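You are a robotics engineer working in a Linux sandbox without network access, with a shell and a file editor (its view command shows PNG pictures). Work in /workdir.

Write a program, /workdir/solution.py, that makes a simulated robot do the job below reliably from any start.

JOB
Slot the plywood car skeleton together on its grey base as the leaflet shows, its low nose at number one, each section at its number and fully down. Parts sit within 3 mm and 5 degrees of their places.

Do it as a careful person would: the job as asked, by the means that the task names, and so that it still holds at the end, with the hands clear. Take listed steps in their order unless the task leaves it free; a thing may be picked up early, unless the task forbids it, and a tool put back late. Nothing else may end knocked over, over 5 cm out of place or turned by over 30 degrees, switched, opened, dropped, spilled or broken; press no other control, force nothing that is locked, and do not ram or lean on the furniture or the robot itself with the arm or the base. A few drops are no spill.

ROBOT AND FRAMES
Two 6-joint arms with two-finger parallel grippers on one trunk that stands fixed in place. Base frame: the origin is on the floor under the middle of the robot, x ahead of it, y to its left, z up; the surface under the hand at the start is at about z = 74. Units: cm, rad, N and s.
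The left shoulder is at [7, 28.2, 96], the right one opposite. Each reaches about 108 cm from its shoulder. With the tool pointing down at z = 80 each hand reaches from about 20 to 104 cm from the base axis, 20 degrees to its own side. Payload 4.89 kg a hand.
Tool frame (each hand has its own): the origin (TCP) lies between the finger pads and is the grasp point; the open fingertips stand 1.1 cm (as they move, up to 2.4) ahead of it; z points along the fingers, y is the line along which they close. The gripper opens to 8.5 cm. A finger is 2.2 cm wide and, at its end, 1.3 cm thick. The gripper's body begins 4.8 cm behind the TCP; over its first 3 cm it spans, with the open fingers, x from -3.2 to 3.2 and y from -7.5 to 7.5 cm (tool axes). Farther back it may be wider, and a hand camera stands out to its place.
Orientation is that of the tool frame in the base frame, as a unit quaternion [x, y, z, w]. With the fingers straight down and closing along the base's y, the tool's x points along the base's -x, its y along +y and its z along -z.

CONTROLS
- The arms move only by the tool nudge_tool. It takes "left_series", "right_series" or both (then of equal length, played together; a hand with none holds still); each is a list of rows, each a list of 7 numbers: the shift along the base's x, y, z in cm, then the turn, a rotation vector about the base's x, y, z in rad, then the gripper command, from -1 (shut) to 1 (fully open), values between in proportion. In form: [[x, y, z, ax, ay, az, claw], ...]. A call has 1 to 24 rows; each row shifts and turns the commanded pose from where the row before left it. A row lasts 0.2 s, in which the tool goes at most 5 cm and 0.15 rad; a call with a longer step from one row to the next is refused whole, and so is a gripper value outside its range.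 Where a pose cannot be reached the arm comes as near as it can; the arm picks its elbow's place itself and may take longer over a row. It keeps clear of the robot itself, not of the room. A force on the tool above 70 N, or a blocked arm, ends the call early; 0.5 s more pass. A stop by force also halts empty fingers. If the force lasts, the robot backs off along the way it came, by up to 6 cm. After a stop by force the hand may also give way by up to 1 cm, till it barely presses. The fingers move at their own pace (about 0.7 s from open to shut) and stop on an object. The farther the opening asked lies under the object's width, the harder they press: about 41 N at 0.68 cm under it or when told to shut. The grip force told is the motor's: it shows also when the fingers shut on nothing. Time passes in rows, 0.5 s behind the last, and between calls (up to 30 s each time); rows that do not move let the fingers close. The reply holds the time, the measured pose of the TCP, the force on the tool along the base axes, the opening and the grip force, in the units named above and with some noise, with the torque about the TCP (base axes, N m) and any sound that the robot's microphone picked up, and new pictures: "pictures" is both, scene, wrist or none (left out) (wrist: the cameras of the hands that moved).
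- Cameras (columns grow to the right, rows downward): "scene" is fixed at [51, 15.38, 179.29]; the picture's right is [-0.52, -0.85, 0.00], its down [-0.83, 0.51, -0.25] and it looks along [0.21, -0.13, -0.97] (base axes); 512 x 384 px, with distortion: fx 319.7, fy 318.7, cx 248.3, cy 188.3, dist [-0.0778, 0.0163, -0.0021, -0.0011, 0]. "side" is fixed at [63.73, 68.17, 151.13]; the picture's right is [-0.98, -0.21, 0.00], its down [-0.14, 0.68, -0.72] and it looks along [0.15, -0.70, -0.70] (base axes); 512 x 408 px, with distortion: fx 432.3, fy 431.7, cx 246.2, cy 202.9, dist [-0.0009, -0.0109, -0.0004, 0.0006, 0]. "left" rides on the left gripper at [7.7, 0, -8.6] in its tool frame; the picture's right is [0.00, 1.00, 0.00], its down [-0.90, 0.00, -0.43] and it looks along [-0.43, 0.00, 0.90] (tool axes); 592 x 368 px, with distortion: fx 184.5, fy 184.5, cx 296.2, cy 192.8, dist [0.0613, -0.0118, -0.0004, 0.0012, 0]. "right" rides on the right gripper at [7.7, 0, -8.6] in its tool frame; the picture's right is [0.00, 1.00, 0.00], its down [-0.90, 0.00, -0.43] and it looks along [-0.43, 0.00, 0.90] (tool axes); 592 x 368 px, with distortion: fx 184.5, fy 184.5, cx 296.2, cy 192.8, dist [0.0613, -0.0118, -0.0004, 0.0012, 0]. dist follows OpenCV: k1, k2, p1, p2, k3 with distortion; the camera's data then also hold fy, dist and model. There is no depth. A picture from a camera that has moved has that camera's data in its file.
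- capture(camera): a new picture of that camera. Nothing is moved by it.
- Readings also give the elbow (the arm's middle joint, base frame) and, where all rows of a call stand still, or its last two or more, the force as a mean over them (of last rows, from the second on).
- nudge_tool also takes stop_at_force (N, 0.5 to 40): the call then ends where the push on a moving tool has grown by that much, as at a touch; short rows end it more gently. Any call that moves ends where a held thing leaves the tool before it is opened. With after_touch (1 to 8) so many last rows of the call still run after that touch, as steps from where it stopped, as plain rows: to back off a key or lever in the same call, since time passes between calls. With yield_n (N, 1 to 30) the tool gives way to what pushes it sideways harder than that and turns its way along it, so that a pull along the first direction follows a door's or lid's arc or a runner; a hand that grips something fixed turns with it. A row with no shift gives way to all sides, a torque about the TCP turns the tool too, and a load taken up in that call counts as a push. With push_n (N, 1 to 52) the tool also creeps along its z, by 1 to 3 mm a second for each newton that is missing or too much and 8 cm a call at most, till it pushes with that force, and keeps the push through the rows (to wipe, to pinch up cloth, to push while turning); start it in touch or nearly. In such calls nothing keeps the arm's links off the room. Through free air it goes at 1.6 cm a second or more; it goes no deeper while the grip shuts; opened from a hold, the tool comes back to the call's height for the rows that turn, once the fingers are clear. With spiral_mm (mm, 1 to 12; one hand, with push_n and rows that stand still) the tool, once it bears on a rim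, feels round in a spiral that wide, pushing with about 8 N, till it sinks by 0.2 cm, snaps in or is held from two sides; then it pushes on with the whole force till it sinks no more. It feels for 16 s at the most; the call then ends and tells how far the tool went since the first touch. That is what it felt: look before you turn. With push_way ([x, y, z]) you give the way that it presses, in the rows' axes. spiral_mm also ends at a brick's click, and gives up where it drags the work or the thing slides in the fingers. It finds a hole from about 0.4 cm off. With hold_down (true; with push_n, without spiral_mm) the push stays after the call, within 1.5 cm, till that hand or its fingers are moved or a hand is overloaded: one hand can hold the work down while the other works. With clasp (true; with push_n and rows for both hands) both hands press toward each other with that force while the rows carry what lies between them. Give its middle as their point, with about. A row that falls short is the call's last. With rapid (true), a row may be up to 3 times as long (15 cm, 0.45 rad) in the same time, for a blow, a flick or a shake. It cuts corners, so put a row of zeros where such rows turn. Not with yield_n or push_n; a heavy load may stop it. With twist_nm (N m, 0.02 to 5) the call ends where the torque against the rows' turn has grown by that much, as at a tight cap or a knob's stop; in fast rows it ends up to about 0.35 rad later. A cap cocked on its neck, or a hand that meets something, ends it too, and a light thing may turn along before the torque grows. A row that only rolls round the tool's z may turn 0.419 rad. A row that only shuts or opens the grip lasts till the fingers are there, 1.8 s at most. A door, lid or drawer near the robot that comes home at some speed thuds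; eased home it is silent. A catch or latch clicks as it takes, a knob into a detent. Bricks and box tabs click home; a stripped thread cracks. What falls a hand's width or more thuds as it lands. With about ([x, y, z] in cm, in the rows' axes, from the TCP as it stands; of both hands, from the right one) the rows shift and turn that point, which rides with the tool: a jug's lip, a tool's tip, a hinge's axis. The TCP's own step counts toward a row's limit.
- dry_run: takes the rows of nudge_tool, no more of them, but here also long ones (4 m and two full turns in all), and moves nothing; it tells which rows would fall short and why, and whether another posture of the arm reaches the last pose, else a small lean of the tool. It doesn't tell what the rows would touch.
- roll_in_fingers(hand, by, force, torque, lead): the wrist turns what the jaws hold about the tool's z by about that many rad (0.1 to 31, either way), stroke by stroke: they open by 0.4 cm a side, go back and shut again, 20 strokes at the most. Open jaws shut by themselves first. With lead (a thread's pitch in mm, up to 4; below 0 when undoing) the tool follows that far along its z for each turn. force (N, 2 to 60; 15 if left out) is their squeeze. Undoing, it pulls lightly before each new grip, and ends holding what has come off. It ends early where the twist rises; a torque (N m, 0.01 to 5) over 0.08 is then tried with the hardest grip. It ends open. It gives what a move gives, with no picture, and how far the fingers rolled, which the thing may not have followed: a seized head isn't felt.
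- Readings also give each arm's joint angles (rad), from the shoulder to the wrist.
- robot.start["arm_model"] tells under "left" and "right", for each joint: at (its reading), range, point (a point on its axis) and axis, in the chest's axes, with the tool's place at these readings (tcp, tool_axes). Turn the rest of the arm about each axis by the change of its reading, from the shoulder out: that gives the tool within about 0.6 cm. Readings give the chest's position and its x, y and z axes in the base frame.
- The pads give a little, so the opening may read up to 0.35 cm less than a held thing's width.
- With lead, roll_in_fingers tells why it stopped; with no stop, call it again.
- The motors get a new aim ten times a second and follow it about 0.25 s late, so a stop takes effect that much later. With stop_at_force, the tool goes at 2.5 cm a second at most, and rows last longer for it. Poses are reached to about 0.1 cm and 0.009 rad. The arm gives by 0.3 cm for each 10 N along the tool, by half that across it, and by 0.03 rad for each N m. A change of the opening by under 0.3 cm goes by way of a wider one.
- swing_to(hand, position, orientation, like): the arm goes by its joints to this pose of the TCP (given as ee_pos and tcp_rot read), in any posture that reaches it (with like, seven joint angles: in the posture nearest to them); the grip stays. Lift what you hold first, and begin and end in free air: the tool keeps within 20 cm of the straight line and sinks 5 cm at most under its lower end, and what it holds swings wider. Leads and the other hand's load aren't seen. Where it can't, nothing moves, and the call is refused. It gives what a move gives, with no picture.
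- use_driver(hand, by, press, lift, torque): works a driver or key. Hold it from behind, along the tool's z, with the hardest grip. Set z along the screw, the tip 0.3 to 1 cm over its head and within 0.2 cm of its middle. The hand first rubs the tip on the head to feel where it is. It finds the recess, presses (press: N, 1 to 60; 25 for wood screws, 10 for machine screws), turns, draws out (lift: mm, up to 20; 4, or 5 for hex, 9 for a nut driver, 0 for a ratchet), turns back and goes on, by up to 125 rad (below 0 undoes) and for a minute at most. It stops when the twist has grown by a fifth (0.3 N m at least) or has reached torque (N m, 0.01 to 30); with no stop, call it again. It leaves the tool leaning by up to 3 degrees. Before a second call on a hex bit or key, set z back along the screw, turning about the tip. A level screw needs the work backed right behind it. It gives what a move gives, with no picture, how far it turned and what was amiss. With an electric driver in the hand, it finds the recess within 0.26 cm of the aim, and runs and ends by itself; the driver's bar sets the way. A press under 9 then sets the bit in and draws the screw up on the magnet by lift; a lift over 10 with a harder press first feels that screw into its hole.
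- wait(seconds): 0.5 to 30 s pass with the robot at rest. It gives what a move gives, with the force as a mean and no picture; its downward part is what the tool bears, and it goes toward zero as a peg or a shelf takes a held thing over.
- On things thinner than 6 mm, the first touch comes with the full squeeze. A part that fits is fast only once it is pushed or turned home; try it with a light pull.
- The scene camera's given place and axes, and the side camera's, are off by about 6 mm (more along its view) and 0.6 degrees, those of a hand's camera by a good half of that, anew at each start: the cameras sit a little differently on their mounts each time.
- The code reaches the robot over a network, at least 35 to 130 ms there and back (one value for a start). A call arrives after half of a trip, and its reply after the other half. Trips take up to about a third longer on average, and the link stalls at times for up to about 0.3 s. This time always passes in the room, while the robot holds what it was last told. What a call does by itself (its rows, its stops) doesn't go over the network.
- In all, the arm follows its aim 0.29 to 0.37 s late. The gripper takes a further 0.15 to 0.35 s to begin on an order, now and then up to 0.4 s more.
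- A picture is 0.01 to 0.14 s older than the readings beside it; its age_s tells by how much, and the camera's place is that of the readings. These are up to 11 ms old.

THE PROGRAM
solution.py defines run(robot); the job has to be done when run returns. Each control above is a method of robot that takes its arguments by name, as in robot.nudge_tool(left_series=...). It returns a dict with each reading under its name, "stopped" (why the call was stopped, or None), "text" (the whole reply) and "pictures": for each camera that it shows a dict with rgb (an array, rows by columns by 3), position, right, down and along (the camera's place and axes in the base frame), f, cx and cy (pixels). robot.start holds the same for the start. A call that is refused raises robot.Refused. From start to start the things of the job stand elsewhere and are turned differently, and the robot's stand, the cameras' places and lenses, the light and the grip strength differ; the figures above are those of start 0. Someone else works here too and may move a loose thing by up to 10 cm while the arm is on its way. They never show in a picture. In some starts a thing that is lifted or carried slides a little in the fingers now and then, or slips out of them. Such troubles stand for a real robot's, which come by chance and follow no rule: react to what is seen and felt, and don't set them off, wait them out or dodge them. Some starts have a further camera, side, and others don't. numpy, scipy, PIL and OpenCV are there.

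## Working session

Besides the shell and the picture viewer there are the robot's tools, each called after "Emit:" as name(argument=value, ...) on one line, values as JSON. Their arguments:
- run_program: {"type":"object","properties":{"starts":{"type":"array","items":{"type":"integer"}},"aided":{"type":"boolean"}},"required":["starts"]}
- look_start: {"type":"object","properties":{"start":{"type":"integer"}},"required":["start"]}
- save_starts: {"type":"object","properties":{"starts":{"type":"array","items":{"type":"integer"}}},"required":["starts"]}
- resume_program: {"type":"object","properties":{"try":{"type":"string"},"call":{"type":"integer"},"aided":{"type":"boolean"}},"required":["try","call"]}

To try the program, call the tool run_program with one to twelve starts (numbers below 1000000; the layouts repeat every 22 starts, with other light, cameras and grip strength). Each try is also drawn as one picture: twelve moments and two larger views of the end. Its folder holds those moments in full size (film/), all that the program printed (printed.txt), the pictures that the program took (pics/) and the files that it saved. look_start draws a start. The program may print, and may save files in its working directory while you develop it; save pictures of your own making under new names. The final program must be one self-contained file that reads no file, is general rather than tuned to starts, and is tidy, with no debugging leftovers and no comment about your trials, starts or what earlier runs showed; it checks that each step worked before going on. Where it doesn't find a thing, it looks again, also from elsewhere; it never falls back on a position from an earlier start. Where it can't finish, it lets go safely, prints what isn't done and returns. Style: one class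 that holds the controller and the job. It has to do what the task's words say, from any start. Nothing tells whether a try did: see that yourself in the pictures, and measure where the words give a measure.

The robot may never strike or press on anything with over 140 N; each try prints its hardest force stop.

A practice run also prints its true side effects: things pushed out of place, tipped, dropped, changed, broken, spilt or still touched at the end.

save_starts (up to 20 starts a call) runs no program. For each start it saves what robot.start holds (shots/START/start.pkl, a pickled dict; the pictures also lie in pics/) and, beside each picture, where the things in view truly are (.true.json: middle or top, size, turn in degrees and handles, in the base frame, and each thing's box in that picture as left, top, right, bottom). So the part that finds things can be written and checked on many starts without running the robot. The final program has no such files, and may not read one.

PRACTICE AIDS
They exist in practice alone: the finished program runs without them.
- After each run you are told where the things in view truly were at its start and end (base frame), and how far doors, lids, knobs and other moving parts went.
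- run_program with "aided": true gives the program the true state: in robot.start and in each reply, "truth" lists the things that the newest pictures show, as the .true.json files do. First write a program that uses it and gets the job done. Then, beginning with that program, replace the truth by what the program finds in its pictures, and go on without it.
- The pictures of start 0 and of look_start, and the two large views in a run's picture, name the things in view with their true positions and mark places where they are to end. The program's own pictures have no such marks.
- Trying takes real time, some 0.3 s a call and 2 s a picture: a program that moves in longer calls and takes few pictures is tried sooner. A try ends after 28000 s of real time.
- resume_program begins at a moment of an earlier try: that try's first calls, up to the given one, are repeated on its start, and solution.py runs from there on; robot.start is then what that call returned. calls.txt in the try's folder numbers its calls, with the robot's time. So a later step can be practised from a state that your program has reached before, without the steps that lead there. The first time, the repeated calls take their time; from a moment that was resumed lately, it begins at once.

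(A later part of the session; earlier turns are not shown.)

```bash
cd /workdir; cat src/d_wheel.py src/e_plate.py
```

```text
# -------------------------------------------------------------------- wheels

RADIUS, HALF_TREAD, FILLET, HUB, HUB_FACE = 2.7, 0.7, 0.25, 1.81, 0.7
AXLE = np.array([0.0, 1.0, 0.0])
WHEEL_RIM = RADIUS * circle(12)[:, [0, 2, 1]]
# Where a wheel is stood, in reach of both hands, when it has to be gripped anew.
RELAY = shift(-7.6, 0, RADIUS) @ LENGTHWISE
# Wheels are turned and taken from one side of the car to the other behind its tail.
CROSSING_Y = -23.0


def support(place):
    """The height of what lies under places of the kit frame."""
    flat = np.asarray(place)[..., :2]
    on_board = ((flat > BOARD_CORNERS[0]) & (flat < BOARD_CORNERS[1])).all(-1)
    return np.where((np.abs(flat) < BASE_HALF).all(-1), 0.0, np.where(on_board, BOARD, TABLE))


def wheel_rims(eye, count):
    """Spokes' directions, and for each eye the face (1 or -1) whose rim is the outline there."""
    spokes = circle(count)[:, [0, 2, 1]]
    near = np.where(eye[..., 1:2] > 0, 1.0, -1.0)
    return spokes, near, np.where(eye @ spokes.T > RADIUS, -near, near)


def wheel_outline(eye):
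    """The dark tyre with its rounded rims against the surroundings, and the light hub inside it."""
    spokes, near, face = wheel_rims(eye, 48)
    hub = edge_points(HUB * spokes + HUB_FACE * near * AXLE, np.cross(spokes, AXLE), spokes, -WOOD)
    if abs(eye[1]) < HALF_TREAD:
        facing = spokes @ eye > RADIUS
        spokes, face = np.concatenate([spokes, spokes[facing]]), np.concatenate([face, -face[facing]])
    along, sides = np.cross(spokes, AXLE), face[:, None] * AXLE
    core = (RADIUS - FILLET) * spokes + (HALF_TREAD - FILLET) * sides
    outward = unit(np.cross(along, core - eye))
    outward *= np.sign(np.sum(outward * (spokes + sides), 1, keepdims=True))
    tyre = edge_points(core + FILLET * outward, along, outward, (1, 1, 1))
    return np.concatenate([tyre, hub]) if abs(eye[1]) - HALF_TREAD > 0.12 * norm(eye) else tyre


def wheel_scores(views, poses):
    """How much the views show a wheel at each pose, from about -1 to 1."""
    axes, centres = poses[:, :3, :3], poses[:, :3, 3]
    total, weights = np.zeros(len(poses)), np.full(len(poses), 0.3)
    for view in views:
        eye = view.pose[:3, 3]
        used = look_up(view, centres)[1]
        if not used.any():
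            continue
        local = np.einsum("nji,nj->ni", axes[used], eye - centres[used])
        spokes, near, face = wheel_rims(local, 10)
        sides = face[..., None] * AXLE
        rings = np.array([(RADIUS - 0.45) * spokes + 0.3 * sides, (RADIUS + 0.5) * spokes + 1.2 * sides,
                          1.0 * spokes + HALF_TREAD * near[..., None] * AXLE])
        (tyre, around, hub), shown = look_up(view, rings @ axes[used].transpose(0, 2, 1) + centres[used, None])
        dark = np.log(tyre[..., 0] + 10)
        outline = np.clip((np.log(around[..., 0] + 10) - dark) / 0.5, -1, 1).mean(1)
        middle = np.clip((hub[..., 0] - hub[..., 2] - tyre[..., 0] + tyre[..., 2]) / 30, -1, 1).mean(1)
        facing = np.clip(2 * np.abs(unit(local)[:, 1]) - 0.4, 0, 1)
        brown = np.clip((tyre[..., 0] - tyre[..., 2]) / (tyre[..., 0] + 10) / 0.4, 0, 1).mean(1)
        weight = shown.all((0, 2)) * np.clip(view.focal[0] / norm(local, axis=1) / 4, 0, 1.5)
        total[used] += weight * ((outline + facing * middle) / (1 + facing) - 0.5 * brown)
        weights[used] += weight
    return total / weights


def spot_wheels(views, kit):
    """Poses of what may be standing or lying wheels on the table, from their dark tyres."""
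    grid = lattice(*(np.arange(low, high, 0.5) for low, high in WORKSPACE.T))
    grid[..., 2] = support(grid)
    standing = [shift(z=RADIUS) @ turn("z", yaw) for yaw in range(0, 180, 15)]
    wheels = []
    for stances, tyre in ((standing, [(0, 0, 2 * RADIUS - 0.5)]),
                          ([shift(z=HALF_TREAD) @ turn("x", 90)], 2.25 * circle(6) + 1.2 * UP)):
        points, total, weights = carry(kit, grid[:, :, None] + tyre), 0.0, 0.3
        for view in views:
            colours, shown = look_up(view, points)
            darkness = np.clip(np.log(np.percentile(view.image[::4, ::4, 0], 80) / (colours[..., 0] + 1)), 0, 1.5)
            total, weights = total + np.sum(darkness * shown, -1), weights + shown.sum(-1)
        darkness = total / weights
        dark = (darkness > 0.4) & (darkness > 0.75 * cv2.dilate(darkness, np.ones((7, 7))))
        places = grid[dark][np.argsort(-darkness[dark])[:4000]]
        poses = (kit @ np.reshape([shift(*place) for place in places], (-1, 1, 4, 4)) @ stances).reshape(-1, 4, 4)
        scores = wheel_scores(views, poses)
        for _ in range(24):
            if scores.max(initial=0) > 0.15:
                wheels.append(poses[scores.argmax()])
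                scores[norm(poses[:, :2, 3] - wheels[-1][:2, 3], axis=1) < 1.5] = 0
    return wheels


def spot_hubs(view, kit):
    """Poses of what may be wheels in any stance, from the ovals of wood that their hubs make in a view."""
    rays, guesses = pixel_rays(view), []
    for warmth in (15, 30, 50):
        labels = label(view.image[..., 0] - view.image[..., 2] > warmth)[0]
        for patch in (rays[box][labels[box] == index] for index, box in enumerate(find_objects(labels), 1)):
            if 25 < len(patch) < 4000:
                spreads, axes = np.linalg.eigh(np.cov(patch.T))
                ray, facing = unit(patch.mean(0)), np.sqrt(abs(spreads[1] / spreads[2]))
                hub = view.pose[:3, 3] + ray * HUB / (2 * np.sqrt(spreads[2]))
                for side in (1, -1) if -5 < hub[2] - kit[2, 3] < 9 and facing > 0.15 else ():
                    axle = unit(side * np.sqrt(1 - facing ** 2) * axes[:, 1] - facing * ray)
                    guesses.append(frame_at(hub - HUB_FACE * axle, axes[:, 2], axle, np.cross(axes[:, 2], axle)))
    return [pose for pose, share in (fit_wheel([view], guess, 1.0, 1.0, 0.3) for guess in guesses) if share > 0.6]


def fit_wheel(views, guess, slack, rise, tilt):
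    """A wheel's pose fitted to the views, and the share of its outline that fits where they show it.

    slack, rise and tilt are how far the guess may be off on the level, in height and in slope.
    """
    def pose(params):
        return shift(*params[:3]) @ spun(guess, params[3:] - (params[3:] @ guess[:3, 1]) * guess[:3, 1])

    params, shares = fit_edges(views, wheel_outline, lambda params, view: inv(view.pose) @ pose(params),
                               (slack, slack, rise, tilt, tilt, 0.3), (slack, 0.6, 0.4, 0.3, 0.2))
    shown = np.array([look_up(view, carry(pose(params), WHEEL_RIM))[1].mean() for view in views])
    return pose(params), shares @ shown / max(shown.sum(), 0.15 * len(views))


def is_lying(wheel):
    return abs(wheel[2, 1]) > 0.7


def could_rest(wheel):
    """Whether a wheel at this pose in the kit frame is over the table, and neither sunk in it nor afloat."""
    slope = abs(wheel[2, 1])
    gap = wheel[2, 3] - RADIUS * np.sqrt(abs(1 - slope ** 2)) - HALF_TREAD * slope - support(wheel[:3, 3])
    return -0.5 - 1.2 * slope < gap < 2.8 and (np.clip(wheel[:2, 3], *WORKSPACE) == wheel[:2, 3]).all()


def is_seated(wheel, seat):
    return norm((wheel - seat)[:3, 3]) < TOLERANCE and norm(np.cross(wheel[:3, 1], seat[:3, 1])) < np.radians(5)


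# -------------------------------------------------------------------- plates

HALF_PLY, HALF_BAND = 0.2, 2.2
CUT_EDGE, FACE = np.array([245.0, 215.0, 150.0]), np.array([170.0, 135.0, 85.0])
ROOF = np.array([(17, 4.6), (15.9, 5.8), (13.15, 6.75), (12.05, 7.0), (8.95, 7.75), (7.85, 8.2), (4.75, 10.2),
                 (3.65, 10.65), (0.55, 11.6), (-0.55, 11.75), (-3.65, 11.55), (-4.75, 11.4), (-7.85, 10.8),
                 (-8.95, 10.45), (-12.05, 9.2), (-13.15, 8.8), (-16.1, 7.6), (-16.99, 5.0)])
SLOT_FLOOR, SLOT_DEPTH, GAUGE = 4.0, 2.8, 3.0
# For each section: half its width, its height, its belt line, half its roof, and whether it has wheel arches.
SECTIONS = [(6.7, 5.6, 4.0, 5.4, True), (7.1, 6.6, 5.0, 5.7, True), (7.2, 9.3, 5.4, 4.8, False),
            (7.3, 10.6, 5.4, 4.8, False), (7.2, 10.3, 5.4, 4.8, False), (7.1, 9.5, 5.4, 4.8, True),
            (6.8, 7.8, 5.4, 4.8, True)]


def make_plate(name, corners, top, seats, colour=None):
    """A plate from its corners (counter-clockwise), its top line (by falling x) and its poses in the car.

    pose is where it was last known to be, resting whether it is taken to be there now,
    home is where it last stood in a holder, and held is its pose in the tool frame of a hand.
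    """
    points, along = [], []
    for start, end in zip(np.array(corners), np.roll(corners, -1, 0)):
        count = int(norm(end - start) / 0.4)
        points += [start + (end - start) * (k + 1) / (count + 1) for k in range(count)]
        along += [unit(end - start)] * count
    points, along = (np.insert(values, 1, 0.0, axis=1) for values in (points, along))
    outward = np.cross(along, -AXLE)
    xs, tops = np.array(top)[::-1].T
    crest = (outward[:, 2] > 0.6) & (points[:, 2] > np.interp(points[:, 0], xs, tops) - 0.1)
    face = lattice(np.arange(xs[0], xs[-1], 0.15), np.arange(0, tops.max(), 0.15))[..., [0, 2, 1]]
    return SimpleNamespace(name=name, colour=colour, seats=seats, xs=xs, tops=tops, feet=0 * xs, half=HALF_PLY,
                           points=points, along=along, outward=outward, crest=crest,
                           face=face[face[..., 2] < np.interp(face[..., 0], xs, tops)],
                           pose=None, home=None, held=None, resting=False, placed=False, moved=False, setbacks=[])


def make_profile(name, side):
    corners = [(-17, 0), (17, 0)]
    for x, height in ROOF:
        slots = STATIONS[np.abs(STATIONS - x) < 0.6]
        cut = [(s + 0.23 * np.sign(x - s), z) for s in slots for z in (height - 0.8, SLOT_FLOOR)]
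        corners += [(x, height)] + cut if np.all(x > slots) else cut[::-1] + [(x, height)]
    return make_plate(name, corners, ROOF, [shift(CAR_X + side * GAUGE) @ LENGTHWISE])


def make_section(number):
    width, height, belt, roof, arched = SECTIONS[number - 1]
    notch = [(GAUGE + side * half, z) for side in (-1, 1)
             for half, z in [(0.5, 0), (0.23, 0.7), (0.23, SLOT_DEPTH)][::-side]]
    sill = [(5.3, 0), (5.3, 3.8), (width, 3.8)] if arched else [(width - 0.5, 0), (width, 1.2)]
    top = [(width, belt), (width - 0.3, belt + 0.6), (roof, height - 0.45), (0.7 * roof, height)]

    def mirrored(half):
        return half + [(-x, z) for x, z in half[::-1]]

    seats = [shift(CAR_X, STATIONS[number - 1], SLOT_FLOOR - SLOT_DEPTH) @ turn("z", yaw) for yaw in (0, 180)]
    return make_plate(f"section {number}", mirrored(notch + sill + top), mirrored(top), seats, NUMBER_COLOURS[number - 1])


def plate_outline(plate, eye):
    """The outline of a plate against whatever lies behind it."""
    facing = np.sum((eye - plate.points) * plate.outward, 1) > 0
    face = np.where(facing, -HALF_PLY, HALF_PLY) * np.sign(eye[1])
    return edge_points(plate.points + face[:, None] * AXLE, plate.along, plate.outward)


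def crest_colours(plate):
    colours = np.tile(CUT_EDGE, (plate.crest.sum(), 1))
    if plate.colour is not None:
        colours[np.abs(plate.points[plate.crest, 0]) < HALF_BAND] = plate.colour
    return colours


def crest_outline(plate, eye):
    """The rims of a standing plate's light top edge, and the ends of its band or of its teeth."""
    points, along = plate.points[plate.crest], plate.along[plate.crest]
    seen = np.sum(unit(eye - points) * plate.outward[plate.crest], 1) > 0.3
    edges = [edge_points(points + HALF_PLY * side, along, side, FACE - crest_colours(plate))[seen]
             for side in (AXLE, -AXLE)]
    for side in (1, -1):
        ends = np.full(3, side * HALF_BAND) if plate.colour is not None else STATIONS - side * 0.55
        step = CUT_EDGE - plate.colour if plate.colour is not None else FACE - CUT_EDGE
        across = np.c_[ends, np.linspace(-0.08, 0.08, len(ends)), np.interp(ends, plate.xs, plate.tops)]
        edges.append(edge_points(across, AXLE, (side, 0, 0), step))
    return np.concatenate(edges)


def crest_scores(views, plate, poses):
    """How much the views show the plate's top edge, and its colour, at each pose: about 0 to 1."""
    points, expected = plate.points[plate.crest], crest_colours(plate)
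    band = (expected != CUT_EDGE).any(1)
    lines = np.array([points, points + 0.5 * AXLE, points - 0.5 * AXLE])
    total, weight = 0.0, 0.5
    for view in views:
        colours, shown = look_up(view, np.einsum("nij,lkj->lnki", poses[:, :3, :3], lines) + poses[:, None, :3, 3])
        ridge = np.clip(np.sum((colours[0] - colours[1:]) * unit(expected - FACE), -1) / 50, -1, 1).mean((0, 2))
        if band.any():
            change = colours[0][:, band].mean(1) - colours[0][:, ~band].mean(1)
            ridge = 0.5 * ridge + 0.5 * np.clip(1 - norm(change - (plate.colour - CUT_EDGE), axis=1)
                                                / norm(plate.colour - CUT_EDGE), -0.5, 1)
        share = shown.all(0).mean(1) > 0.8
        total, weight = total + share * ridge, weight + share
    return total / weight


def match_crest(views, plate, holders):
    """How well the views show a plate's top edge in one of the holders at best, and its pose there."""
    poses = np.array([holder @ shift(along, across) for holder in holders
                      for along in np.arange(-4, 4.1, 0.5) for across in (-0.2, 0, 0.2)])
    scores = crest_scores(views, plate, poses)
    return scores.max(), fit_standing(views, plate, poses[scores.argmax()])[0]


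def fit_standing(views, plate, guess):
    """A standing plate's pose fitted to its top edge, and the share of that which fits in each view."""
    return fit_pose(views, lambda eye: crest_outline(plate, eye), guess, (0.7, 0.3, 0, 0, 0, 0.03), (0.4, 0.3, 0.2, 0.15))


def fit_plate(views, plate, guess, slack=0.6, outlines=(plate_outline, crest_outline), sideways=1.0):
    """A plate's fitted pose, and the share of its edges that fits in each view; sideways scales the slack off its plane."""
    spread = slack * np.array([1, sideways, 1, 0.15 * sideways ** 0.5, 0.1, 0.1 * sideways])
    return fit_pose(views, lambda eye: np.concatenate([outline(plate, eye) for outline in outlines]), guess,
                    spread, (slack, 0.6 * slack, 0.3, 0.2, 0.2), plate.tops.max() / 2)


def fit_facing(view, plate, guess, search):
    """A plate's pose within its own plane, searched for in a view of its face, and the share of its outline that fits."""
    grain, top = 0.15, shift(z=plate.tops.max())
    sheet = lattice(np.arange(-search - 18, search + 18, grain), np.arange(-search - 1, search + 13, grain))[..., [0, 2, 1]]
    cells = np.round((plate.points[:, ::2] + (18, 1)) / grain).astype(int)
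    kernels = np.zeros((2, int(36 / grain), int(14 / grain)), np.float32)
    kernels[:, cells[:, 0], cells[:, 1]] = np.abs(plate.outward[:, ::2].T)
    matches = []
    for angle in np.linspace(-8, 8, 17 if search <= 2 else 33) * search:
        frame = guess @ top @ turn("y", angle) @ inv(top)
        colours, shown = look_up(view, carry(frame, sheet))
        colours, shown = cv2.GaussianBlur(colours, None, 1), cv2.erode(shown.astype(np.uint8), np.ones((7, 7)))
        rises = [np.minimum(norm(rise, axis=2), 12) * shown for rise in np.gradient(colours, axis=(0, 1))]
        scores = sum(cv2.matchTemplate(rise.astype(np.float32), kernel, cv2.TM_CCORR) for rise, kernel in zip(rises, kernels))
        i, j = np.unravel_index(scores.argmax(), scores.shape)
        matches.append((scores[i, j], frame @ shift(i * grain - search, 0, j * grain - search)))
    return fit_pose([view], lambda eye: plate_outline(plate, eye), max(matches, key=first)[1],
                    (0.5, 0, 0.5, 0, 0.1, 0), (0.4, 0.3, 0.2, 0.2))


def misfit(plate, pose, other):
    """How far apart a plate's outlines are at two poses, on average; a section may face either way."""
    return min(norm(carry(pose, plate.points) - carry(other @ turn("z", flip), plate.points), axis=1).mean()
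               for flip in ((0,) if plate.colour is None else (0, 180)))


def sits_at(views, plate, goal):
    """Whether the views show a plate at its goal, rather than somewhere above it."""
    fits = [fit_plate(views, plate, shift(z=rise) @ goal, 0.6 + rise / 3, sideways=0.1) for rise in (0.0, 0.9, 1.8)]
    share, pose = max([(mean_of_best(shares, 2), pose) for pose, shares in fits], key=first)
    return share > 0.55 and misfit(plate, pose, goal) < TOLERANCE


# -------------------------------------------------------------------- solids

def block(pose, half_length, half, height):
    return SimpleNamespace(pose=pose, xs=np.array([-half_length, half_length]), tops=np.full(2, height),
                           feet=np.full(2, -FAR), half=half)


def fixtures(kit):
    """The leaflet, the table, the board and the base, with their forks, stops, pockets and holders."""
    leaflet = block(kit @ shift(51, 11, TABLE), 20, 27, (0.0, 40.0))
    (x, y), (width, length) = BOARD_CORNERS.mean(0), np.ptp(BOARD_CORNERS, axis=0) / 2
    places = [(TABLE_EDGE + FAR, 0, FAR, FAR, TABLE - 0.3), (x, y, length, width, BOARD - 0.3),
              (0, 0, BASE_HALF[1] + 0.7, BASE_HALF[0] + 0.7, -0.3)]
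    places += [(CAR_X + side * GAUGE, y, length, 0.8, FORK_HEIGHT) for side in (1, -1)
               for y, length in ((16.0, 2.3), (-2.2, 1.0), (-16.0, 2.3))]
    places += [(x, y, 2.1, 1.15, 0.8) for x, y in POCKETS]
    places += [(x, y, 2.1, 1.15, BOARD + 0.8) for x, y in WHEEL_HOLDERS]
    places += [(x, y, 1.8, 0.8, BOARD + 2.6) for x, y in PROFILE_HOLDERS]
    places += [(x, y, 2.3, 0.8, BOARD + 1.6) for x, y in SECTION_HOLDERS]
    return [leaflet] + [block(kit @ shift(x, y) @ LENGTHWISE, *size) for x, y, *size in places]


def wheel_solid(pose):
    xs = RADIUS * np.sin(np.linspace(-np.pi / 2, np.pi / 2, 13))
    tops = np.sqrt(np.abs(RADIUS ** 2 - xs ** 2))
    return SimpleNamespace(pose=pose, xs=xs, tops=tops, feet=-tops, half=HALF_TREAD)


def gaps(solid, cloud):
    """About how far each ball of a cloud is from a solid: a slab with a top line and a foot line along its x."""
    (x, y, z), radius = carry(inv(solid.pose), cloud[:, :3]).T, cloud[:, 3]
    over = np.min([z - radius * np.cos(angle) - np.interp(x + radius * np.sin(angle), solid.xs, solid.tops)
                   for angle in (-1.0, -0.5, 0.0, 0.5, 1.0)], axis=0)
    upright = np.maximum(over, np.interp(x, solid.xs, solid.feet) - z - radius)
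    return np.maximum(np.maximum(np.abs(x) - solid.xs[-1], np.abs(y) - solid.half) - radius, 0.85 * upright)


def overlap(solid, cloud):
    """How far a cloud has to rise to pass over a solid; one that is not upright counts as the box round it."""
    if solid.pose[2, 2] < 0.99:
        ranges = solid.xs[[0, -1]], (-solid.half, solid.half), (solid.feet.min(), solid.tops.max())
        corners = carry(solid.pose, list(product(*ranges)))
        solid = block(shift(*corners.mean(0)[:2]), *np.ptp(corners, axis=0)[:2] / 2, corners[:, 2].max())
    (x, y, z), radius = carry(inv(solid.pose), cloud[:, :3]).T, cloud[:, 3]
    near = np.maximum(np.abs(x) - solid.xs[-1], np.abs(y) - solid.half) < radius + 0.6
    return np.max((np.interp(x, solid.xs, solid.tops) + radius - z)[near], initial=-FAR)
```

```bash
cd /workdir; cat src/f_lost.py src/g_plan.py; cat src/zz_drops.txt
```

```text
# ------------------------------------------------- finding a plate in any pose

GRAIN = 0.35
DISC_DROP, DISC_RADIUS = 1.3, 0.9


def edge_tensors(view):
    """For each pixel a tensor T, such that t T t is high where an edge along the direction t shows there."""
    logs = cv2.GaussianBlur(np.log(view.image + 20), None, 0.7)
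    rises = np.gradient(logs, axis=1) + 1j * np.gradient(logs, axis=0)
    doubled = np.sum(rises ** 2, 2)
    strength, angle = np.sqrt(np.abs(doubled)).astype(np.float32), np.angle(doubled) / 2
    weight = np.clip(strength / 0.05 - 0.3, 0, 1) * (strength / (cv2.dilate(strength, np.ones((3, 3))) + 1e-6)) ** 4
    rows, columns = np.indices(angle.shape)
    rays = unit(np.dstack([(np.dstack([columns, rows]) - view.centre) / view.focal, np.ones_like(angle)]))
    across = unit(np.cross(rays, np.dstack([-np.sin(angle), np.cos(angle), 0 * angle])))
    along, across = np.cross(across, rays) @ view.pose[:3, :3].T, across @ view.pose[:3, :3].T
    tensors = (weight * view.free)[..., None] * (pair_products(along) - pair_products(across))
    return cv2.GaussianBlur(tensors.astype(np.float32), None, 1.0)


def pair_products(vectors):
    """The products of the parts of vectors, scaled so that two such rows multiply to the squared dot product."""
    return np.concatenate([vectors ** 2, 2 ** 0.5 * vectors * np.roll(vectors, 1, -1)], -1)


def disc_likeness(view, colour):
    """For each pixel, how much it looks like a small patch of a colour on plywood."""
    logs = np.log(view.image + 20)
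    wanted = np.log(colour + 20) - np.log(CUT_EDGE + 20)
    change = cv2.GaussianBlur(logs, None, 1.5) - np.log(cv2.medianBlur(view.image.astype(np.uint8), 25) + 20.0)
    miss = change - 0.8 * wanted
    scale = np.hypot(norm(chroma(wanted)), 0.3 * wanted.mean())
    return np.clip(1 - np.hypot(norm(chroma(miss), axis=2), 0.3 * miss.mean(2)) / scale / 0.8, 0, 1).astype(np.float32)


def evidence(views, plates, colour, cells):
    """What the views show in each cell that the known plates do not explain: edge tensors, and the colour."""
    rims = np.concatenate([carry(plate.pose, plate.points) for plate in plates] + [np.zeros((0, 3))])
    total, count = np.zeros(cells.shape[:-1] + (7,), np.float32), np.full(cells.shape[:-1], 2.0, np.float32)
    for view in views:
        fresh = altered(view, free=view.free * (depth_map(view, rims, 5) == FAR))
        patches = 0 * view.free if colour is None else disc_likeness(view, colour)
        local = carry(inv(view.pose), cells).astype(np.float32)
        places = pixels(view, local)
        shown = in_sight(fresh, places, norm(local, axis=-1))
        total[shown] += sample(np.dstack([edge_tensors(fresh), patches]), places[shown])
        count += shown
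    return total / count[..., None]


def search_plate(views, kit, plate, others):
    """Likely poses of a plate that is somewhere on the table, the best first.

    Poses are drawn at random around its last known one, and then climb up the evidence.
    """
    random = np.random.default_rng(int(views[-1].image.sum()))
    ranges = (np.arange(low, high, GRAIN) for low, high in carry(kit, [(-14, -32, -2.8), (34, 50, 17)]).T)
    cells = np.stack(np.meshgrid(*ranges, indexing="ij"), -1)
    local = carry(inv(kit), cells)
    buried = local[..., 2] < support(local) - 0.3
    field = evidence(views, others, plate.colour, cells)
    anchor = (plate.tops.max() / 2 if plate.colour is None else plate.tops.max() - DISC_DROP) * UP
    every = len(plate.points) // 70
    points, along = plate.points[::every] - anchor, plate.along[::every]

    def scores(table, axes, places):
        def at(spots):
            index = np.round((spots - cells[0, 0, 0]) / GRAIN).astype(np.int32)
            return table[np.ravel_multi_index(np.moveaxis(index, -1, 0), buried.shape, mode="clip")]

        frames = axes.transpose(0, 2, 1)
        tensors = at(points @ frames + places[:, None])[..., :6]
        return np.einsum("nkc,nkc->n", tensors, pair_products(along @ frames)) / len(points) + 0.3 * at(places)[:, 6]

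    shifts, turns = ((25, 1.5, 8), (1.2, 0.025, 0.04)) if plate.colour is None else ((35, 35, 15), (9, 9, 9))
    middle = (*carry(plate.pose, anchor)[:2], kit[2, 3] + 4)
    chance = ~buried / np.prod(1 + ((cells - middle) / shifts) ** 2, -1) ** 2
    chance = (chance * (1.0 if plate.colour is None else field[..., 6] ** 4 + 1e-12)).ravel()
    places = cells.reshape(-1, 3)[random.choice(len(chance), 60000, p=chance / chance.sum())]
    axes = plate.pose[:3, :3] @ Rotation.from_euler("xyz", turns * random.standard_t(2, places.shape)).as_matrix()
    sway = 1.3 / np.array([plate.tops.max() / 2, plate.xs[-1], plate.xs[-1]])
    for blur, count, rounds in ((0.8, 2000, 40), (0.45, 500, 50), (0.2, 150, 60)):
        table = gaussian_filter(field, (blur / GRAIN,) * 3 + (0,)) * (1 + 3 * blur)
        table[buried, :3] = -0.5
        table = table.reshape(-1, 7)
        best = np.concatenate([scores(table, axes[k:k + 5000], places[k:k + 5000]) for k in range(0, len(axes), 5000)])
        ranked = np.argsort(-best)
        kinds = np.round(np.c_[places, 3 * axes[:, :, 2]][ranked] / blur)
        kept = ranked[np.resize(np.sort(np.unique(kinds, axis=0, return_index=True)[1]), count)]
        axes, places, best = axes[kept], places[kept], best[kept]
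        for _ in range(rounds):
            steps = random.normal(0, blur, (count, 6)) * (random.random((count, 6)) < 0.5)
            tried = axes @ Rotation.from_rotvec(sway * steps[:, 3:]).as_matrix(), places + steps[:, :3]
            gains = scores(table, *tried)
            better = gains > best
            axes[better], places[better], best[better] = tried[0][better], tried[1][better], gains[better]
    poses = np.tile(np.eye(4), (count, 1, 1))
    poses[:, :3, :3], poses[:, :3, 3] = axes, places - axes @ anchor
    distinct = []
    for pose in poses[np.argsort(-best)]:
        if all(misfit(plate, pose, other) > 0.7 + 0.15 * len(distinct) for other in distinct):
            distinct.append(pose)
    return distinct


def locate_plate(views, kit, plate, others):
    """How well the views show a plate at best, and where. Its last pose, its home and its place are tried first."""
    def score(pose, shares):
        facing = np.abs(unit(carry(inv(pose), [view.pose[:3, 3] for view in views]))[:, 1])
        return mean_of_best(shares * (facing > 0.12), 4) * all(norm((pose - other.pose)[:3, 3]) > 0.35 for other in others)

    def best_fit(guesses):
        fits = [fit_plate(views, plate, guess, 0.6, [plate_outline]) for guess in guesses]
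        return max([(score(*fit), fit[0]) for fit in fits], key=first)

    fit = best_fit([plate.pose] + [match_crest(views, plate, [holder])[1] for holder in kit @ [plate.home, plate.seats[0]]])
    return fit if fit[0] > 0.72 else max(fit, best_fit(search_plate(views, kit, plate, others)[:16]), key=first)


# ------------------------------------------------------------ choosing grips

PLY_GAPE, PASSING_GAPE, WHEEL_GAPE, WHEEL_RELEASE = 1.1, 2.6, 7.2, 6.3
STANDOFF, PASSING_STANDOFF, SQUEEZE, LETTING_GO = 2.8, 9.0, 0.8, 1.2
DETOUR_COST = 14.0
MEETING_PLACE = (62.0, 0.0, 110.0)


def parked(hand):
    return shift(52, 46 * SIDE[hand], 102) @ DOWN


def way_out(pose):
    """The steepest way up within the plane between the pads."""
    return unit(UP - pose[2, 1] * pose[:3, 1])


def cheapest(options, further_cost):
    """The least cost and its option among (cost, option) pairs, when a further cost is added to each."""
    best = np.inf, None
    for cost, option in sorted(options, key=first):
        if cost >= best[0]:
            break
        best = min(best, (cost + further_cost(option), option), key=first)
    return best


def reach_cost(arm, pose):
    spare = min(posture(arm, pose)[0], posture(arm, shift(*STANDOFF * way_out(pose)) @ pose)[0])
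    return np.inf if spare < 0.1 else 1.5 * max(0.0, 3.0 - spare)


def gap_cost(gap, wanted):
    return np.inf if gap < 0.08 else 6 * max(0.0, 1 - gap / wanted) ** 2


def room_cost(clouds, solids, wanted):
    """The cost of the least gap between the clouds and the solids, given the gap that is wanted."""
    cloud = np.concatenate(clouds)
    cloud, least = cloud[cloud[:, 2] - cloud[:, 3] < BASE_TOP + 16], wanted
    for solid in solids:
        if least > 0:
            least = gaps(solid, cloud).min(initial=least)
    return gap_cost(least, wanted)


def meeting_cost(cloud, other, wanted):
    """The cost of the least gap between two clouds, given the gap that is wanted."""
    return gap_cost(np.min(cdist(cloud[:, :3], other[:, :3]) - cloud[:, 3:] - other[:, 3]) - 0.4, wanted)


def repeat_cost(tried, pose):
    """The cost of a pose like those that the fingers have tried before."""
    return sum(4.0 for other in tried if norm((pose - other) * (4, 4, 4, 1)) < 2.5)


def rims(plate):
    """Frames on a plate's rim where it can be taken, each with its z pointing outward."""
    places = np.arange(-14.7, 14.8, 4.2) if plate.colour is None else (0, -1.5, 1.5, -4.5, 4.5)
    return ([shift(x, 0, np.interp(x, plate.xs, plate.tops)) for x in places] + [shift(x) @ DOWN for x in places]
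            + [shift(side * plate.xs[-1], 0, 4.0) @ turn("y", 90 * side) for side in (1, -1)])


def pinches(plate, skews):
    """Ways to pinch a plate at its rim; skews are angles between it and the pads before they shut.

    pick is the tool's pose in the plate's frame before the pads shut, grip is the one after.
    """
    places = rims(plate)
    for lean, flip, depth in product(range(-60, 61, 10), (0, 180), (2.2, 1.6, 1.0)):
        tool = shift(z=-depth / 2) @ turn("y", lean) @ turn("z", flip) @ DOWN @ shift(z=-fingertips(2 * HALF_PLY))
        for skew in skews:
            pick, grip = (shift(z=-depth / 2) @ turn("x", angle) @ tool for angle in (skew, 0))
            cost = abs(lean) / 25 + (2.2 - depth) ** 2 + 3 * min(abs(skew), 3) + abs(skew) / 8
            for rim in places:
                yield SimpleNamespace(cost=cost + 0.25 * abs(rim[0, 3]), pick=rim @ pick, grip=rim @ grip,
                                      width=2 * HALF_PLY, gape=PLY_GAPE + round(abs(skew) / 20))


def scoops(plate):
    """Ways to take a plate that lies low: one finger goes just under its rim, and lifts it as the pads shut."""
    places, gape, side = rims(plate), 5.2, np.sign(plate.pose[2, 1])
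    for lean, flip, skew, depth in product((0, 25, -25), (0, 180), range(30, 61, 10), (2.0, 1.4, 0.9)):
        tool = shift(z=-depth) @ turn("y", lean) @ turn("z", flip) @ DOWN @ shift(z=-fingertips(gape))
        for rim in places:
            up = side * rim[1, 1]
            pick = shift(y=-up * HALF_PLY) @ turn("x", -up * skew) @ shift(y=up * (gape / 2 - 0.15)) @ tool
            yield SimpleNamespace(cost=10 + skew / 8 + abs(lean) / 25 + 2 * (2.2 - depth) ** 2 + 0.25 * abs(rim[0, 3]),
                                  pick=rim @ pick, grip=rim @ tool, width=2 * HALF_PLY, gape=gape)


def spans(plate):
    """Ways to take a lying plate between its foot and its top edge, where it is narrow enough."""
    places = (14.7, 10.5) if plate.colour is None else (0,)
    for x, side, flip, depth in product(places, (90, -90), (0, 180), (0.15, 0.8)):
        width = np.interp(x - 1.1, plate.xs, plate.tops)
        grip = (shift(x, 0, width / 2) @ turn("x", side) @ turn("z", flip) @ DOWN
                @ shift(z=HALF_PLY + depth - fingertips(width)))
        if width < FULL_OPENING - 0.6:
            yield SimpleNamespace(cost=(20 if plate.colour is None else 1) - depth, pick=grip, grip=grip, width=width, gape=min(width + 1.4, FULL_OPENING))


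def plan_insertion(arm, solids, plate, goals, grip):
    """The cost of the best of the goals for a plate that is held with a grip, and that goal."""
    def crowding(goal):
        return room_cost([arm_cloud(arm, goal @ grip, PLY_GAPE)], [altered(plate, pose=goal)] + solids, 0.35)

    return cheapest([(reach_cost(arm, goal @ grip), goal) for goal in goals], crowding)


def plan_plate(arms, solids, plate, goals, tried):
    """The best hand, hold and goal for a plate at rest, or None. With no goal it is to change hands first."""
    options = []
    for hold in [*pinches(plate, (0, 1.5, -1.5, 3, -3, 20, -20, 40, -40)), *scoops(plate), *spans(plate)]:
        pick = plate.pose @ hold.pick
        for hand in HANDS if pick[2, 2] < -0.4 else ():
            arm = arms[hand]
            cost = hold.cost + reach_cost(arm, pick) + repeat_cost(tried, pick)
            if cost < np.inf:
                options.append((cost + DETOUR_COST, altered(hold, hand=hand, goal=None)))
                options += [(cost + reach_cost(arm, goal @ hold.grip), altered(hold, hand=hand, goal=goal))
                            for goal in goals if hold.grip[2, 2] < -0.4]

    def crowding(plan):
        arm, pick = arms[plan.hand], plate.pose @ plan.pick
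        above = shift(*STANDOFF * way_out(pick)) @ pick
        cost = room_cost([arm_cloud(arm, pick, plan.gape)], [plate] + solids, 0.35)
        if cost < np.inf:
            others = [hand_cloud(pick, plan.width)] + [hand_cloud(shift(z=z) @ above, plan.gape) for z in (0, 3)]
            cost = max(cost, room_cost(others, solids, 0.35))
        if cost < np.inf and plan.goal is not None:
            end = plan.goal @ plan.grip
            cost += room_cost([arm_cloud(arm, end, PLY_GAPE)], [altered(plate, pose=plan.goal)] + solids, 0.35)
            cost += 0.1 * abs(posture(arm, pick)[1] - posture(arm, end)[1])
        return cost

    return cheapest(options, crowding)[1]


def plan_handover(arms, solids, plate, goals, giver, opening):
    """The other hand's hold on a held plate, with the plate's pose in the air for it and its goal; or None."""
    taker, giving = OTHER[giver], inv(plate.held)
    holds = [altered(hold, gape=PASSING_GAPE) for hold in pinches(plate, (0,)) if hold.grip[2, 2] < -0.4]
    holding = hand_cloud(giving, opening + LETTING_GO)

    def suitability(hold):
        cost = meeting_cost(holding, hand_cloud(hold.grip, hold.gape), 2.0)
        if cost == np.inf:
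            return cost
        setting, hold.goal = plan_insertion(arms[taker], solids, plate, goals, hold.grip)
        return cost + setting

    plan = cheapest([(hold.cost + 6 * (hold.grip[:3, 2] @ giving[:3, 2]) ** 2, hold) for hold in holds], suitability)[1]
    if plan is None:
        return None
    grips, openings = {giver: giving, taker: plan.grip}, {giver: FULL_OPENING, taker: plan.gape}

    def crowding(pose):
        cost = 0.0
        for hand, still in OTHER.items():
            obstacles = np.r_[arm_cloud(arms[still], pose @ grips[still], openings[still])[::-3], outline_cloud(plate, pose)]
            way = between(arms[hand], parked(hand), pose @ grips[hand] @ shift(z=-PASSING_STANDOFF), 8.0, 0.4)
            cost += max(meeting_cost(arm_cloud(arms[hand], step, openings[hand])[::-3], obstacles, 5.0)
                        + reach_cost(arms[hand], step) for step in way)
        links = [arm_cloud(arms[hand], pose @ grips[hand], openings[hand]) for hand in HANDS]
        return cost + meeting_cost(*(cloud[cloud[:, 3] == ARM_RADIUS] for cloud in links), 10.0)

    middle = shift(*-(giving + plan.grip)[:3, 3] / 2)
    poses = [shift(*MEETING_PLACE) @ twist(vector) @ middle for vector in Rotation.random(3000, 0).as_rotvec()]
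    plan.pose = cheapest([(sum(reach_cost(arms[hand], tool) + 4 * (1 + tool[2, 2]) ** 2 + 4 * SIDE[hand] * tool[1, 2] + 4
                               for hand in HANDS for tool in [pose @ grips[hand]]), pose)
                          for pose in poses if all((pose @ grip)[2, 2] < 0 for grip in grips.values())], crowding)[1]
    return None if plan.pose is None else plan


def wheel_holds(lying):
    """Ways to take a wheel across its tread; grip is the tool's pose in its frame. The hub should show to the camera."""
    def hold(cost, grip):
        edge_on = abs(unit(carry(grip, CAMERA_PLACE))[1]) < 0.25
        return SimpleNamespace(cost=cost + 3 * edge_on, grip=grip, width=2 * RADIUS, gape=WHEEL_GAPE)

    for flip in (90, -90):
        straight = turn("z", flip) @ DOWN
        if lying:
            for pitch, side in product(range(40, 91, 10), (1, -1)):
                leaning = turn("x", side * pitch) @ straight
                corners = carry(leaning, [(x, 0, fingertips(2 * RADIUS)) for x in (1.1, -1.1)])
                lowest = corners[np.argmax(side * corners[:, 1])]
                yield hold(1 + min(pitch - 35, 90 - pitch) / 20,
                           shift(*(0.5 * side * AXLE - lowest * (0, 1, pitch < 65))) @ leaning)
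        else:
            for pitch, back in product(range(-40, 41, 10), (0.4, 1.1)):
                yield hold(abs(pitch) / 25 + back, turn("x", pitch) @ straight @ shift(z=-back))


def wheel_approach(arm, solids, wheel, grip, gape, tried=()):
    """The cost of the best way to bring a grip onto a wheel at rest, and the wheel's frame for it."""
    def crowding(frame):
        pose = frame @ grip
        cost = room_cost([arm_cloud(arm, pose, gape), hand_cloud(pose, 2 * RADIUS)], solids, 0.7)
        sight = np.linspace((*carry(pose, CAMERA_PLACE) + 6 * UP, 0), (*wheel[:3, 3] + UP, 0), 60)
        return cost + any(gaps(solid, sight).min() < 0 for solid in solids) if cost < np.inf else cost

    rolls = [(0, roll) for roll in range(0, 360, 20)] if is_lying(wheel) else [(abs(r) / 12, r) for r in (0, -10, 10, -20, 20)]
    frames = [(cost, wheel @ turn("y", roll)) for cost, roll in rolls]
    return cheapest([(cost + reach_cost(arm, frame @ grip) + repeat_cost(tried, frame @ grip), frame)
                     for cost, frame in frames], crowding)


def plan_seating(arm, solids, seats, grip):
    """The cost of standing a wheel that is held with a grip on the first of the seats that it can, and its frame there."""
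    upright = turn("y", np.degrees(np.arctan2(grip[0, 2], -grip[2, 2])))
    for detours, seat in enumerate(seats):
        cost, frame = min((wheel_approach(arm, solids, seat @ turn("z", flip) @ upright, grip, WHEEL_RELEASE)
                           for flip in (0, 180)), key=first)
        if frame is not None:
            return cost + detours * DETOUR_COST, frame
    return np.inf, None


def plan_wheel(arms, solids, wheels, seats, tried):
    """The best wheel, hand and hold for the seats, or None. A wheel that is in the way of the first seat goes first."""
    holds = {lying: list(wheel_holds(lying)) for lying in (False, True)}

    @lru_cache(None)
    def seating(hand, lying, index):
        return plan_seating(arms[hand], solids, seats, holds[lying][index].grip)[0]

    def complete(plan):
        cost = seating(plan.hand, is_lying(plan.wheel), plan.index)
        if cost == np.inf:
            return cost
        others = [wheel_solid(wheel) for wheel in wheels if wheel is not plan.wheel]
        picking, plan.frame = wheel_approach(arms[plan.hand], solids + others, plan.wheel, plan.grip, plan.gape, tried)
        return picking + cost

    options = []
    for wheel, hand in product(wheels, HANDS):
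        distance = norm((wheel - seats[0])[:2, 3])
        stretch = norm((seats[0][0, 3], wheel[1, 3]) - arms[hand].shoulder[:2])
        far = np.interp(distance, (0, 9, 13, 100), (0, 1, 16, 17)) + stretch / 100 + 0.6 * max(0.0, stretch - 85)
        options += [(hold.cost + far, altered(hold, wheel=wheel, hand=hand, index=index))
                    for index, hold in enumerate(holds[is_lying(wheel)])]
    return cheapest(options, complete)[1]

# ---- dev: practise recovery by opening the fingers on the way
_DROP = {}; _RNG = [None]; _INHAUL = [False]
_haul = SkeletonBuilder.haul; _follow = SkeletonBuilder.follow
def _haul_drop(b, hand, goal, *a):
    name = getattr(b.loads[hand], 'name', None) or [p.name for p in b.pockets if not p.placed][0]
    _INHAUL[0] = name if _DROP.get(name, 0) > 0 and name == b.unfinished()[0][1].name else False
    try: _haul(b, hand, goal, *a)
    finally: _INHAUL[0] = False
def _follow_drop(b, hand, poses, **guard):
    if not _INHAUL[0]: return _follow(b, hand, poses, **guard)
    name = _INHAUL[0]; _DROP[name] -= 1
    steps = steps_through([b.pose(hand)] + poses + [poses[-1]] * 3)
    k = _RNG[0].integers(0, len(steps) - 2)
    g = min((b.opening(hand) + 0.6) / 4.25 - 1, 1); c = float(b.gapes[hand] / 4.25 - 1)
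    rows = [list(map(float, st)) + [c if i < k else float(g)] for i, st in enumerate(steps[:k + 2])]
    _log('   DROP', name, k, len(steps))
    for f in range(0, len(rows), 24): b.readings = b.robot.nudge_tool(**{hand + '_series': rows[f:f + 24]}, **guard)
    b.readings = b.robot.wait(seconds=1.0)
    b.play(hand, [STILL] * 6)
    return _follow(b, hand, poses[k + 2:], **guard)
SkeletonBuilder.haul = _haul_drop; SkeletonBuilder.follow = _follow_drop
_unf = SkeletonBuilder.unfinished; _bld = SkeletonBuilder.build
def _build(b):
    rng = _RNG[0] = np.random.default_rng(int(abs(b.readings['left_ee_pos'][0]) * 1000) + _SEED)
    _DROP.clear(); keep = {'A': 2, 'B': 6, 'C': 13}[_MODE[-1]]
    for m, stage in zip('ABC', (b.profiles, b.pockets, b.sections)):
        for p in stage: _DROP[p.name] = int(m in _MODE)
    names = [p.name for p in (b.profiles + b.pockets + b.sections)[:keep]]
    SkeletonBuilder.unfinished = lambda s: [x for x in _unf(s) if x[1].name in names and (len(x[1].setbacks) < 8 or x[0] is s.profiles or (s.holder() and (x[0] is s.pockets or s.loads[s.holder()] is x[1])))]
    globals()['MOST_STEPS'] = 200
    _bld(b); b.look('scene')
SkeletonBuilder.build = _build
```

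```bash
cd /workdir; ./mk.sh; cat w/sub.py w/env.py w/rundata.py; cat src/z_dev.py; cat w/sumc.py
```

```text
1919 solution.py
def sub(path, old, new, count=1):
    path='/workdir/src/'+path; s=open(path).read(); assert old in s, (path, old[:70]); open(path,'w').write(s.replace(old,new,count))
import sys,glob,time; sys.path.insert(0,'/workdir/w')
from data import *
for _f in sorted(glob.glob('/workdir/src/[a-y]_*.py')): exec(compile(open(_f).read(),_f,'exec'))
np.set_printoptions(precision=3,suppress=True,linewidth=170)
def mv(k):
    c=k['cam']; return make_view(c,k['pic'],k['hands'][c][1] if c in HANDS else None)
from data import run
from env import *
import pickle
def load_run(r):
    r='/workdir/runs/'+r; st=SimpleNamespace(**pickle.load(open(r+'/state.pkl','rb')))
    fs=[f for f in sorted(glob.glob(r+'/pics/*.png')) if '/000_' not in f]; V=[]
    for f,(n,c,o) in zip(fs,st.views):
        assert c in f
        v=make_view(c,pic(f),o); v.pose=v.pose@st.mounts.get(c,np.eye(4)); v.n=n; v.file=f; V.append(v)
    st.views=V; return st


# ---- dev logging
import time as _time, traceback as _tb, json as _json, pickle as _pk
np.set_printoptions(precision=2, suppress=True, linewidth=200)
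_LOG = []; _B = [None]; _N = [0]; _VIEWS = []
def _log(*a):
    _LOG.append(' '.join(str(x) for x in a))
    with open('log.txt', 'a') as f: f.write(_LOG[-1] + '\n')
def _k(P):
    Q = inv(_B[0].kit) @ P
    return f'{Q[:3,3]} x{Q[:3,0].round(2).tolist()} y{Q[:3,1].round(2).tolist()} z{Q[:3,2].round(2).tolist()}'
class _Spy:
    def __init__(s, robot): s.r = robot; s.start = robot.start; s.Refused = robot.Refused
    def __getattr__(s, name):
        f = getattr(s.r, name)
        def g(**k):
            _N[0] += 1
            r = f(**k)
            if name == 'capture':
                _log(f'#{_N[0]} capture {k["camera"]}')
                s.truth = r.get('truth')
                return r
            hs = [h for h in HANDS if h + '_series' in k] or [_B[0].holder() or 'left']
            h = hs[0]; rows = np.array(k.get(h + '_series', [[0] * 7]))
            ex = [l[:170] for l in r['text'].split('\n') if not l.startswith(('left_', 'right_', 'chest', 'time', 'truth')) and 'joints allow' not in l and 'stops so far' not in l]
            o = {a: b for a, b in k.items() if 'series' not in a}
            _log(f'#{_N[0]} t{r["time"]:.0f} {h[0].upper()} n{len(rows)} d{rows[:,:3].sum(0)} r{norm(rows[:,3:6].sum(0)):.3f} g{(rows[-1,6]+1)*4.25:.1f} {o or ""} -> {carry(inv(_B[0].kit), r[h+"_ee_pos"])} F{r.get(h+"_mean force",r[h+"_wrist_force"])} T{r[h+"_ft_torque"]} o{r[h+"_opening"]} {r[h+"_grip_force"]}N', *ex)
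            return r
        return g
_OV = [0]
def _overlay(views, outline, frames, tag):
    for v, fr in list(zip(views, frames))[:3]:
        e = outline(inv(fr)[:3, 3]); p = pixels(v, carry(fr, e[:, 0]))
        if not np.isfinite(p).all(): continue
        H, W = v.image.shape[:2]
        lo = np.clip(p.min(0) - 25, 0, (W - 40, H - 40)).astype(int); hi = np.maximum(np.clip(p.max(0) + 25, 0, (W, H)).astype(int), lo + 40)
        z = max(1, min(5, int(900 / (hi - lo).max())))
        im = cv2.resize(v.image[lo[1]:hi[1], lo[0]:hi[0]].astype(np.uint8), None, fx=z, fy=z, interpolation=cv2.INTER_CUBIC)
        for q in (p - lo + 0.5) * z - 0.5: cv2.circle(im, tuple(int(round(c)) for c in q), 1, (255, 0, 255), -1)
        _OV[0] += 1
        cv2.imwrite(f'ov_{_N[0]:03d}_{_OV[0]}_{tag}.jpg', im[:, :, ::-1])
def _wrapfit(name, outl):
    f = globals()[name]
    def g(views, *a, **k):
        pose, share = f(views, *a, **k)
        vs = views if isinstance(views, list) else [views]
        guess = [x for x in a if isinstance(x, np.ndarray)][0]; d = inv(guess) @ pose
        nm = getattr(a[0], 'name', '')
        if name == 'fit_plate' and len(a) > 3 and len(vs) > 2 and mean_of_best(share, 4) < 0.55: return pose, share
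        if name == 'fit_wheel' and a[-1] == 0.3: return pose, share
        if name != 'fit_wheel' or len(vs) == 1 or share > 0.6:
            _log(f'   {name} {nm} share {np.round(1.0 * share, 2)} moved {d[:3,3]} {np.degrees(rotvec(d))}', f'misfit {misfit(a[0], pose, guess):.2f}' if nm else '', 'at', _k(pose) if name != 'fit_base' else '')
        if len(vs) <= 3 and outl: _overlay(vs, lambda eye: outl(a, eye), [inv(v.pose) @ pose for v in vs], name[4:])
        if name == 'fit_facing':
            kit, sh = fit_pose(_B[0].screened(vs), base_outline, _B[0].kit, (1.0, 1.0, 0, 0, 0, 0.03), (0.8, 0.5, 0.3, 0.2, 0.2)); d = inv(_B[0].kit) @ kit
            _log(f'     base in that view {sh} {d[:2,3]} {np.degrees(rotvec(d))[2]:.2f}')
        return pose, share
    globals()[name] = g
_wrapfit('fit_facing', lambda a, eye: plate_outline(a[0], eye))
_wrapfit('fit_plate', lambda a, eye: plate_outline(a[0], eye))
_wrapfit('fit_standing', lambda a, eye: crest_outline(a[0], eye))
_wrapfit('fit_wheel', lambda a, eye: wheel_outline(eye))
_wrapfit('fit_base', None)
def _wrapplan(name):
    f = globals()[name]
    def g(*a, **k):
        t = _time.process_time(); p = f(*a, **k)
        if name == 'match_crest': _log(f'   match_crest {a[1].name} {p[0]:.2f}')
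        elif name == 'locate_plate': _log(f'   {name} {p[0]:.2f} {_k(p[1])} ({_time.process_time()-t:.0f}s)')
        elif p is None: _log(f'   {name} None ({_time.process_time()-t:.0f}s)')
        else: _log(f'   {name} ({_time.process_time()-t:.0f}s)', *[f'{n}={np.round(v,1) if isinstance(v,float) else v}' for n, v in vars(p).items() if not isinstance(v, np.ndarray)], 'grip', p.grip[:3, 3], p.grip[:3, 2])
        return p
    globals()[name] = g
for _n in ('plan_plate', 'plan_handover', 'plan_wheel', 'locate_plate', 'match_crest'): _wrapplan(_n)
def _wrapstep(name):
    f = getattr(SkeletonBuilder, name)
    def g(self, *a, **k):
        _log('==', name, *[getattr(x, 'name', x) for x in a if not isinstance(x, (list, np.ndarray)) and not callable(x)])
        try: return f(self, *a, **k)
        except Exception as e:
            _log('!!', name, repr(e)[:200]); raise
    setattr(SkeletonBuilder, name, g)
for _n in [n for n in vars(SkeletonBuilder) if n.startswith(('place_', 'find_', 'put_', 'hand_over', 'inspect', 'survey', 'clear_'))]: _wrapstep(_n)
_look = SkeletonBuilder.look
def _looked(self, camera):
    _VIEWS.append((_N[0] + 1, camera, self.opening(camera) if camera in HANDS else None)); return _look(self, camera)
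SkeletonBuilder.look = _looked
def run(robot):
    _LOG.clear(); _N[0] = 0; _VIEWS.clear()
    b = _B[0] = SkeletonBuilder(_Spy(robot))
    try: b.build()
    except Exception:
        _log(_tb.format_exc()); print(_tb.format_exc()[-300:])
    finally:
        _log('kit', b.kit[:3, 3], rotvec(b.kit)[2])
        _pk.dump(dict(kit=b.kit, mounts=b.mounts, arms=b.arms, plates=b.profiles + b.sections, pockets=b.pockets, loose=b.loose_wheels, views=_VIEWS), open('state.pkl', 'wb'))
        open('log.txt', 'w').write('\n'.join(_LOG) + '\n')
        print('calls', _N[0], 'time', b.readings['time'], *[l[3:100].replace('RuntimeError', '') for l in _LOG if l.startswith(('!! place', '!! insp', '!! put', '!! surv', 'DROP'))][:10], sep=' | ')
import sys,re,glob
run=sys.argv[1]
for s in sys.argv[2:]:
    print('--- start',s)
    cur=None; out={}
    for l in open(f'/workdir/runs/{run}_start{s}/log.txt'):
        l=l.rstrip()
        if l.startswith(('== place_plate','== find_plate')): cur=l.split(' ',2)[2]; out.setdefault(cur,[])
        if l.startswith('== place_wheel'): cur='w'; out.setdefault(cur,[])
        if cur is None: continue
        if 'DROP' in l: out[cur].append('D%s/%s'%tuple(l.split()[-2:]))
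        elif l.startswith('!! place') or l.startswith('!! find_p') or l.startswith('!! put'):
            m=re.search(r"\('(.*)",l)[1] if "('" in l else l
            for a,b in (('slipped','slip'),('cannot get','NOPLAN'),('not where','notwhere'),('met something on their','fingersmet'),('did not close','noclose'),('other hand','handover'),('not found','NOTFOUND'),('not sit','notsit'),('not go down','notdown'),('come free','notfree'),('on its way down','metdown'),('on its way','metway'),('seen in','unseen'),('as it is held','asheld')):
                if a in m: m=b;break
            out[cur].append(m[:30])
        elif 'locate_plate' in l:
            m=re.search(r'locate_plate ([\d.]+) \[(.*?)\] x\[(.*?)\] y\[(.*?)\] z\[(.*?)\]',l)
            p=[round(float(x),1) for x in m[2].split()]; y=[float(x) for x in m[4].split(',')]; z=[float(x) for x in m[5].split(',')]
            out[cur].append(f'<{m[1]} {p[0]},{p[1]},{p[2]} y{abs(y[2]):.2f} z{z[2]:.2f}>')
    for k,v in out.items():
        if len(v)>3 or any(x[0] not in 'D<' and x!='slip' for x in v):
            r=[]
            for x in v:
                if x[0]=='<' and any(y[0]=='<' and y[6:10]==x[6:10] for y in r[-3:]): x='<..>'
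                r.append(x)
            print(' ',k[-9:],' '.join(r).replace('<..> NOPLAN','.'))
```

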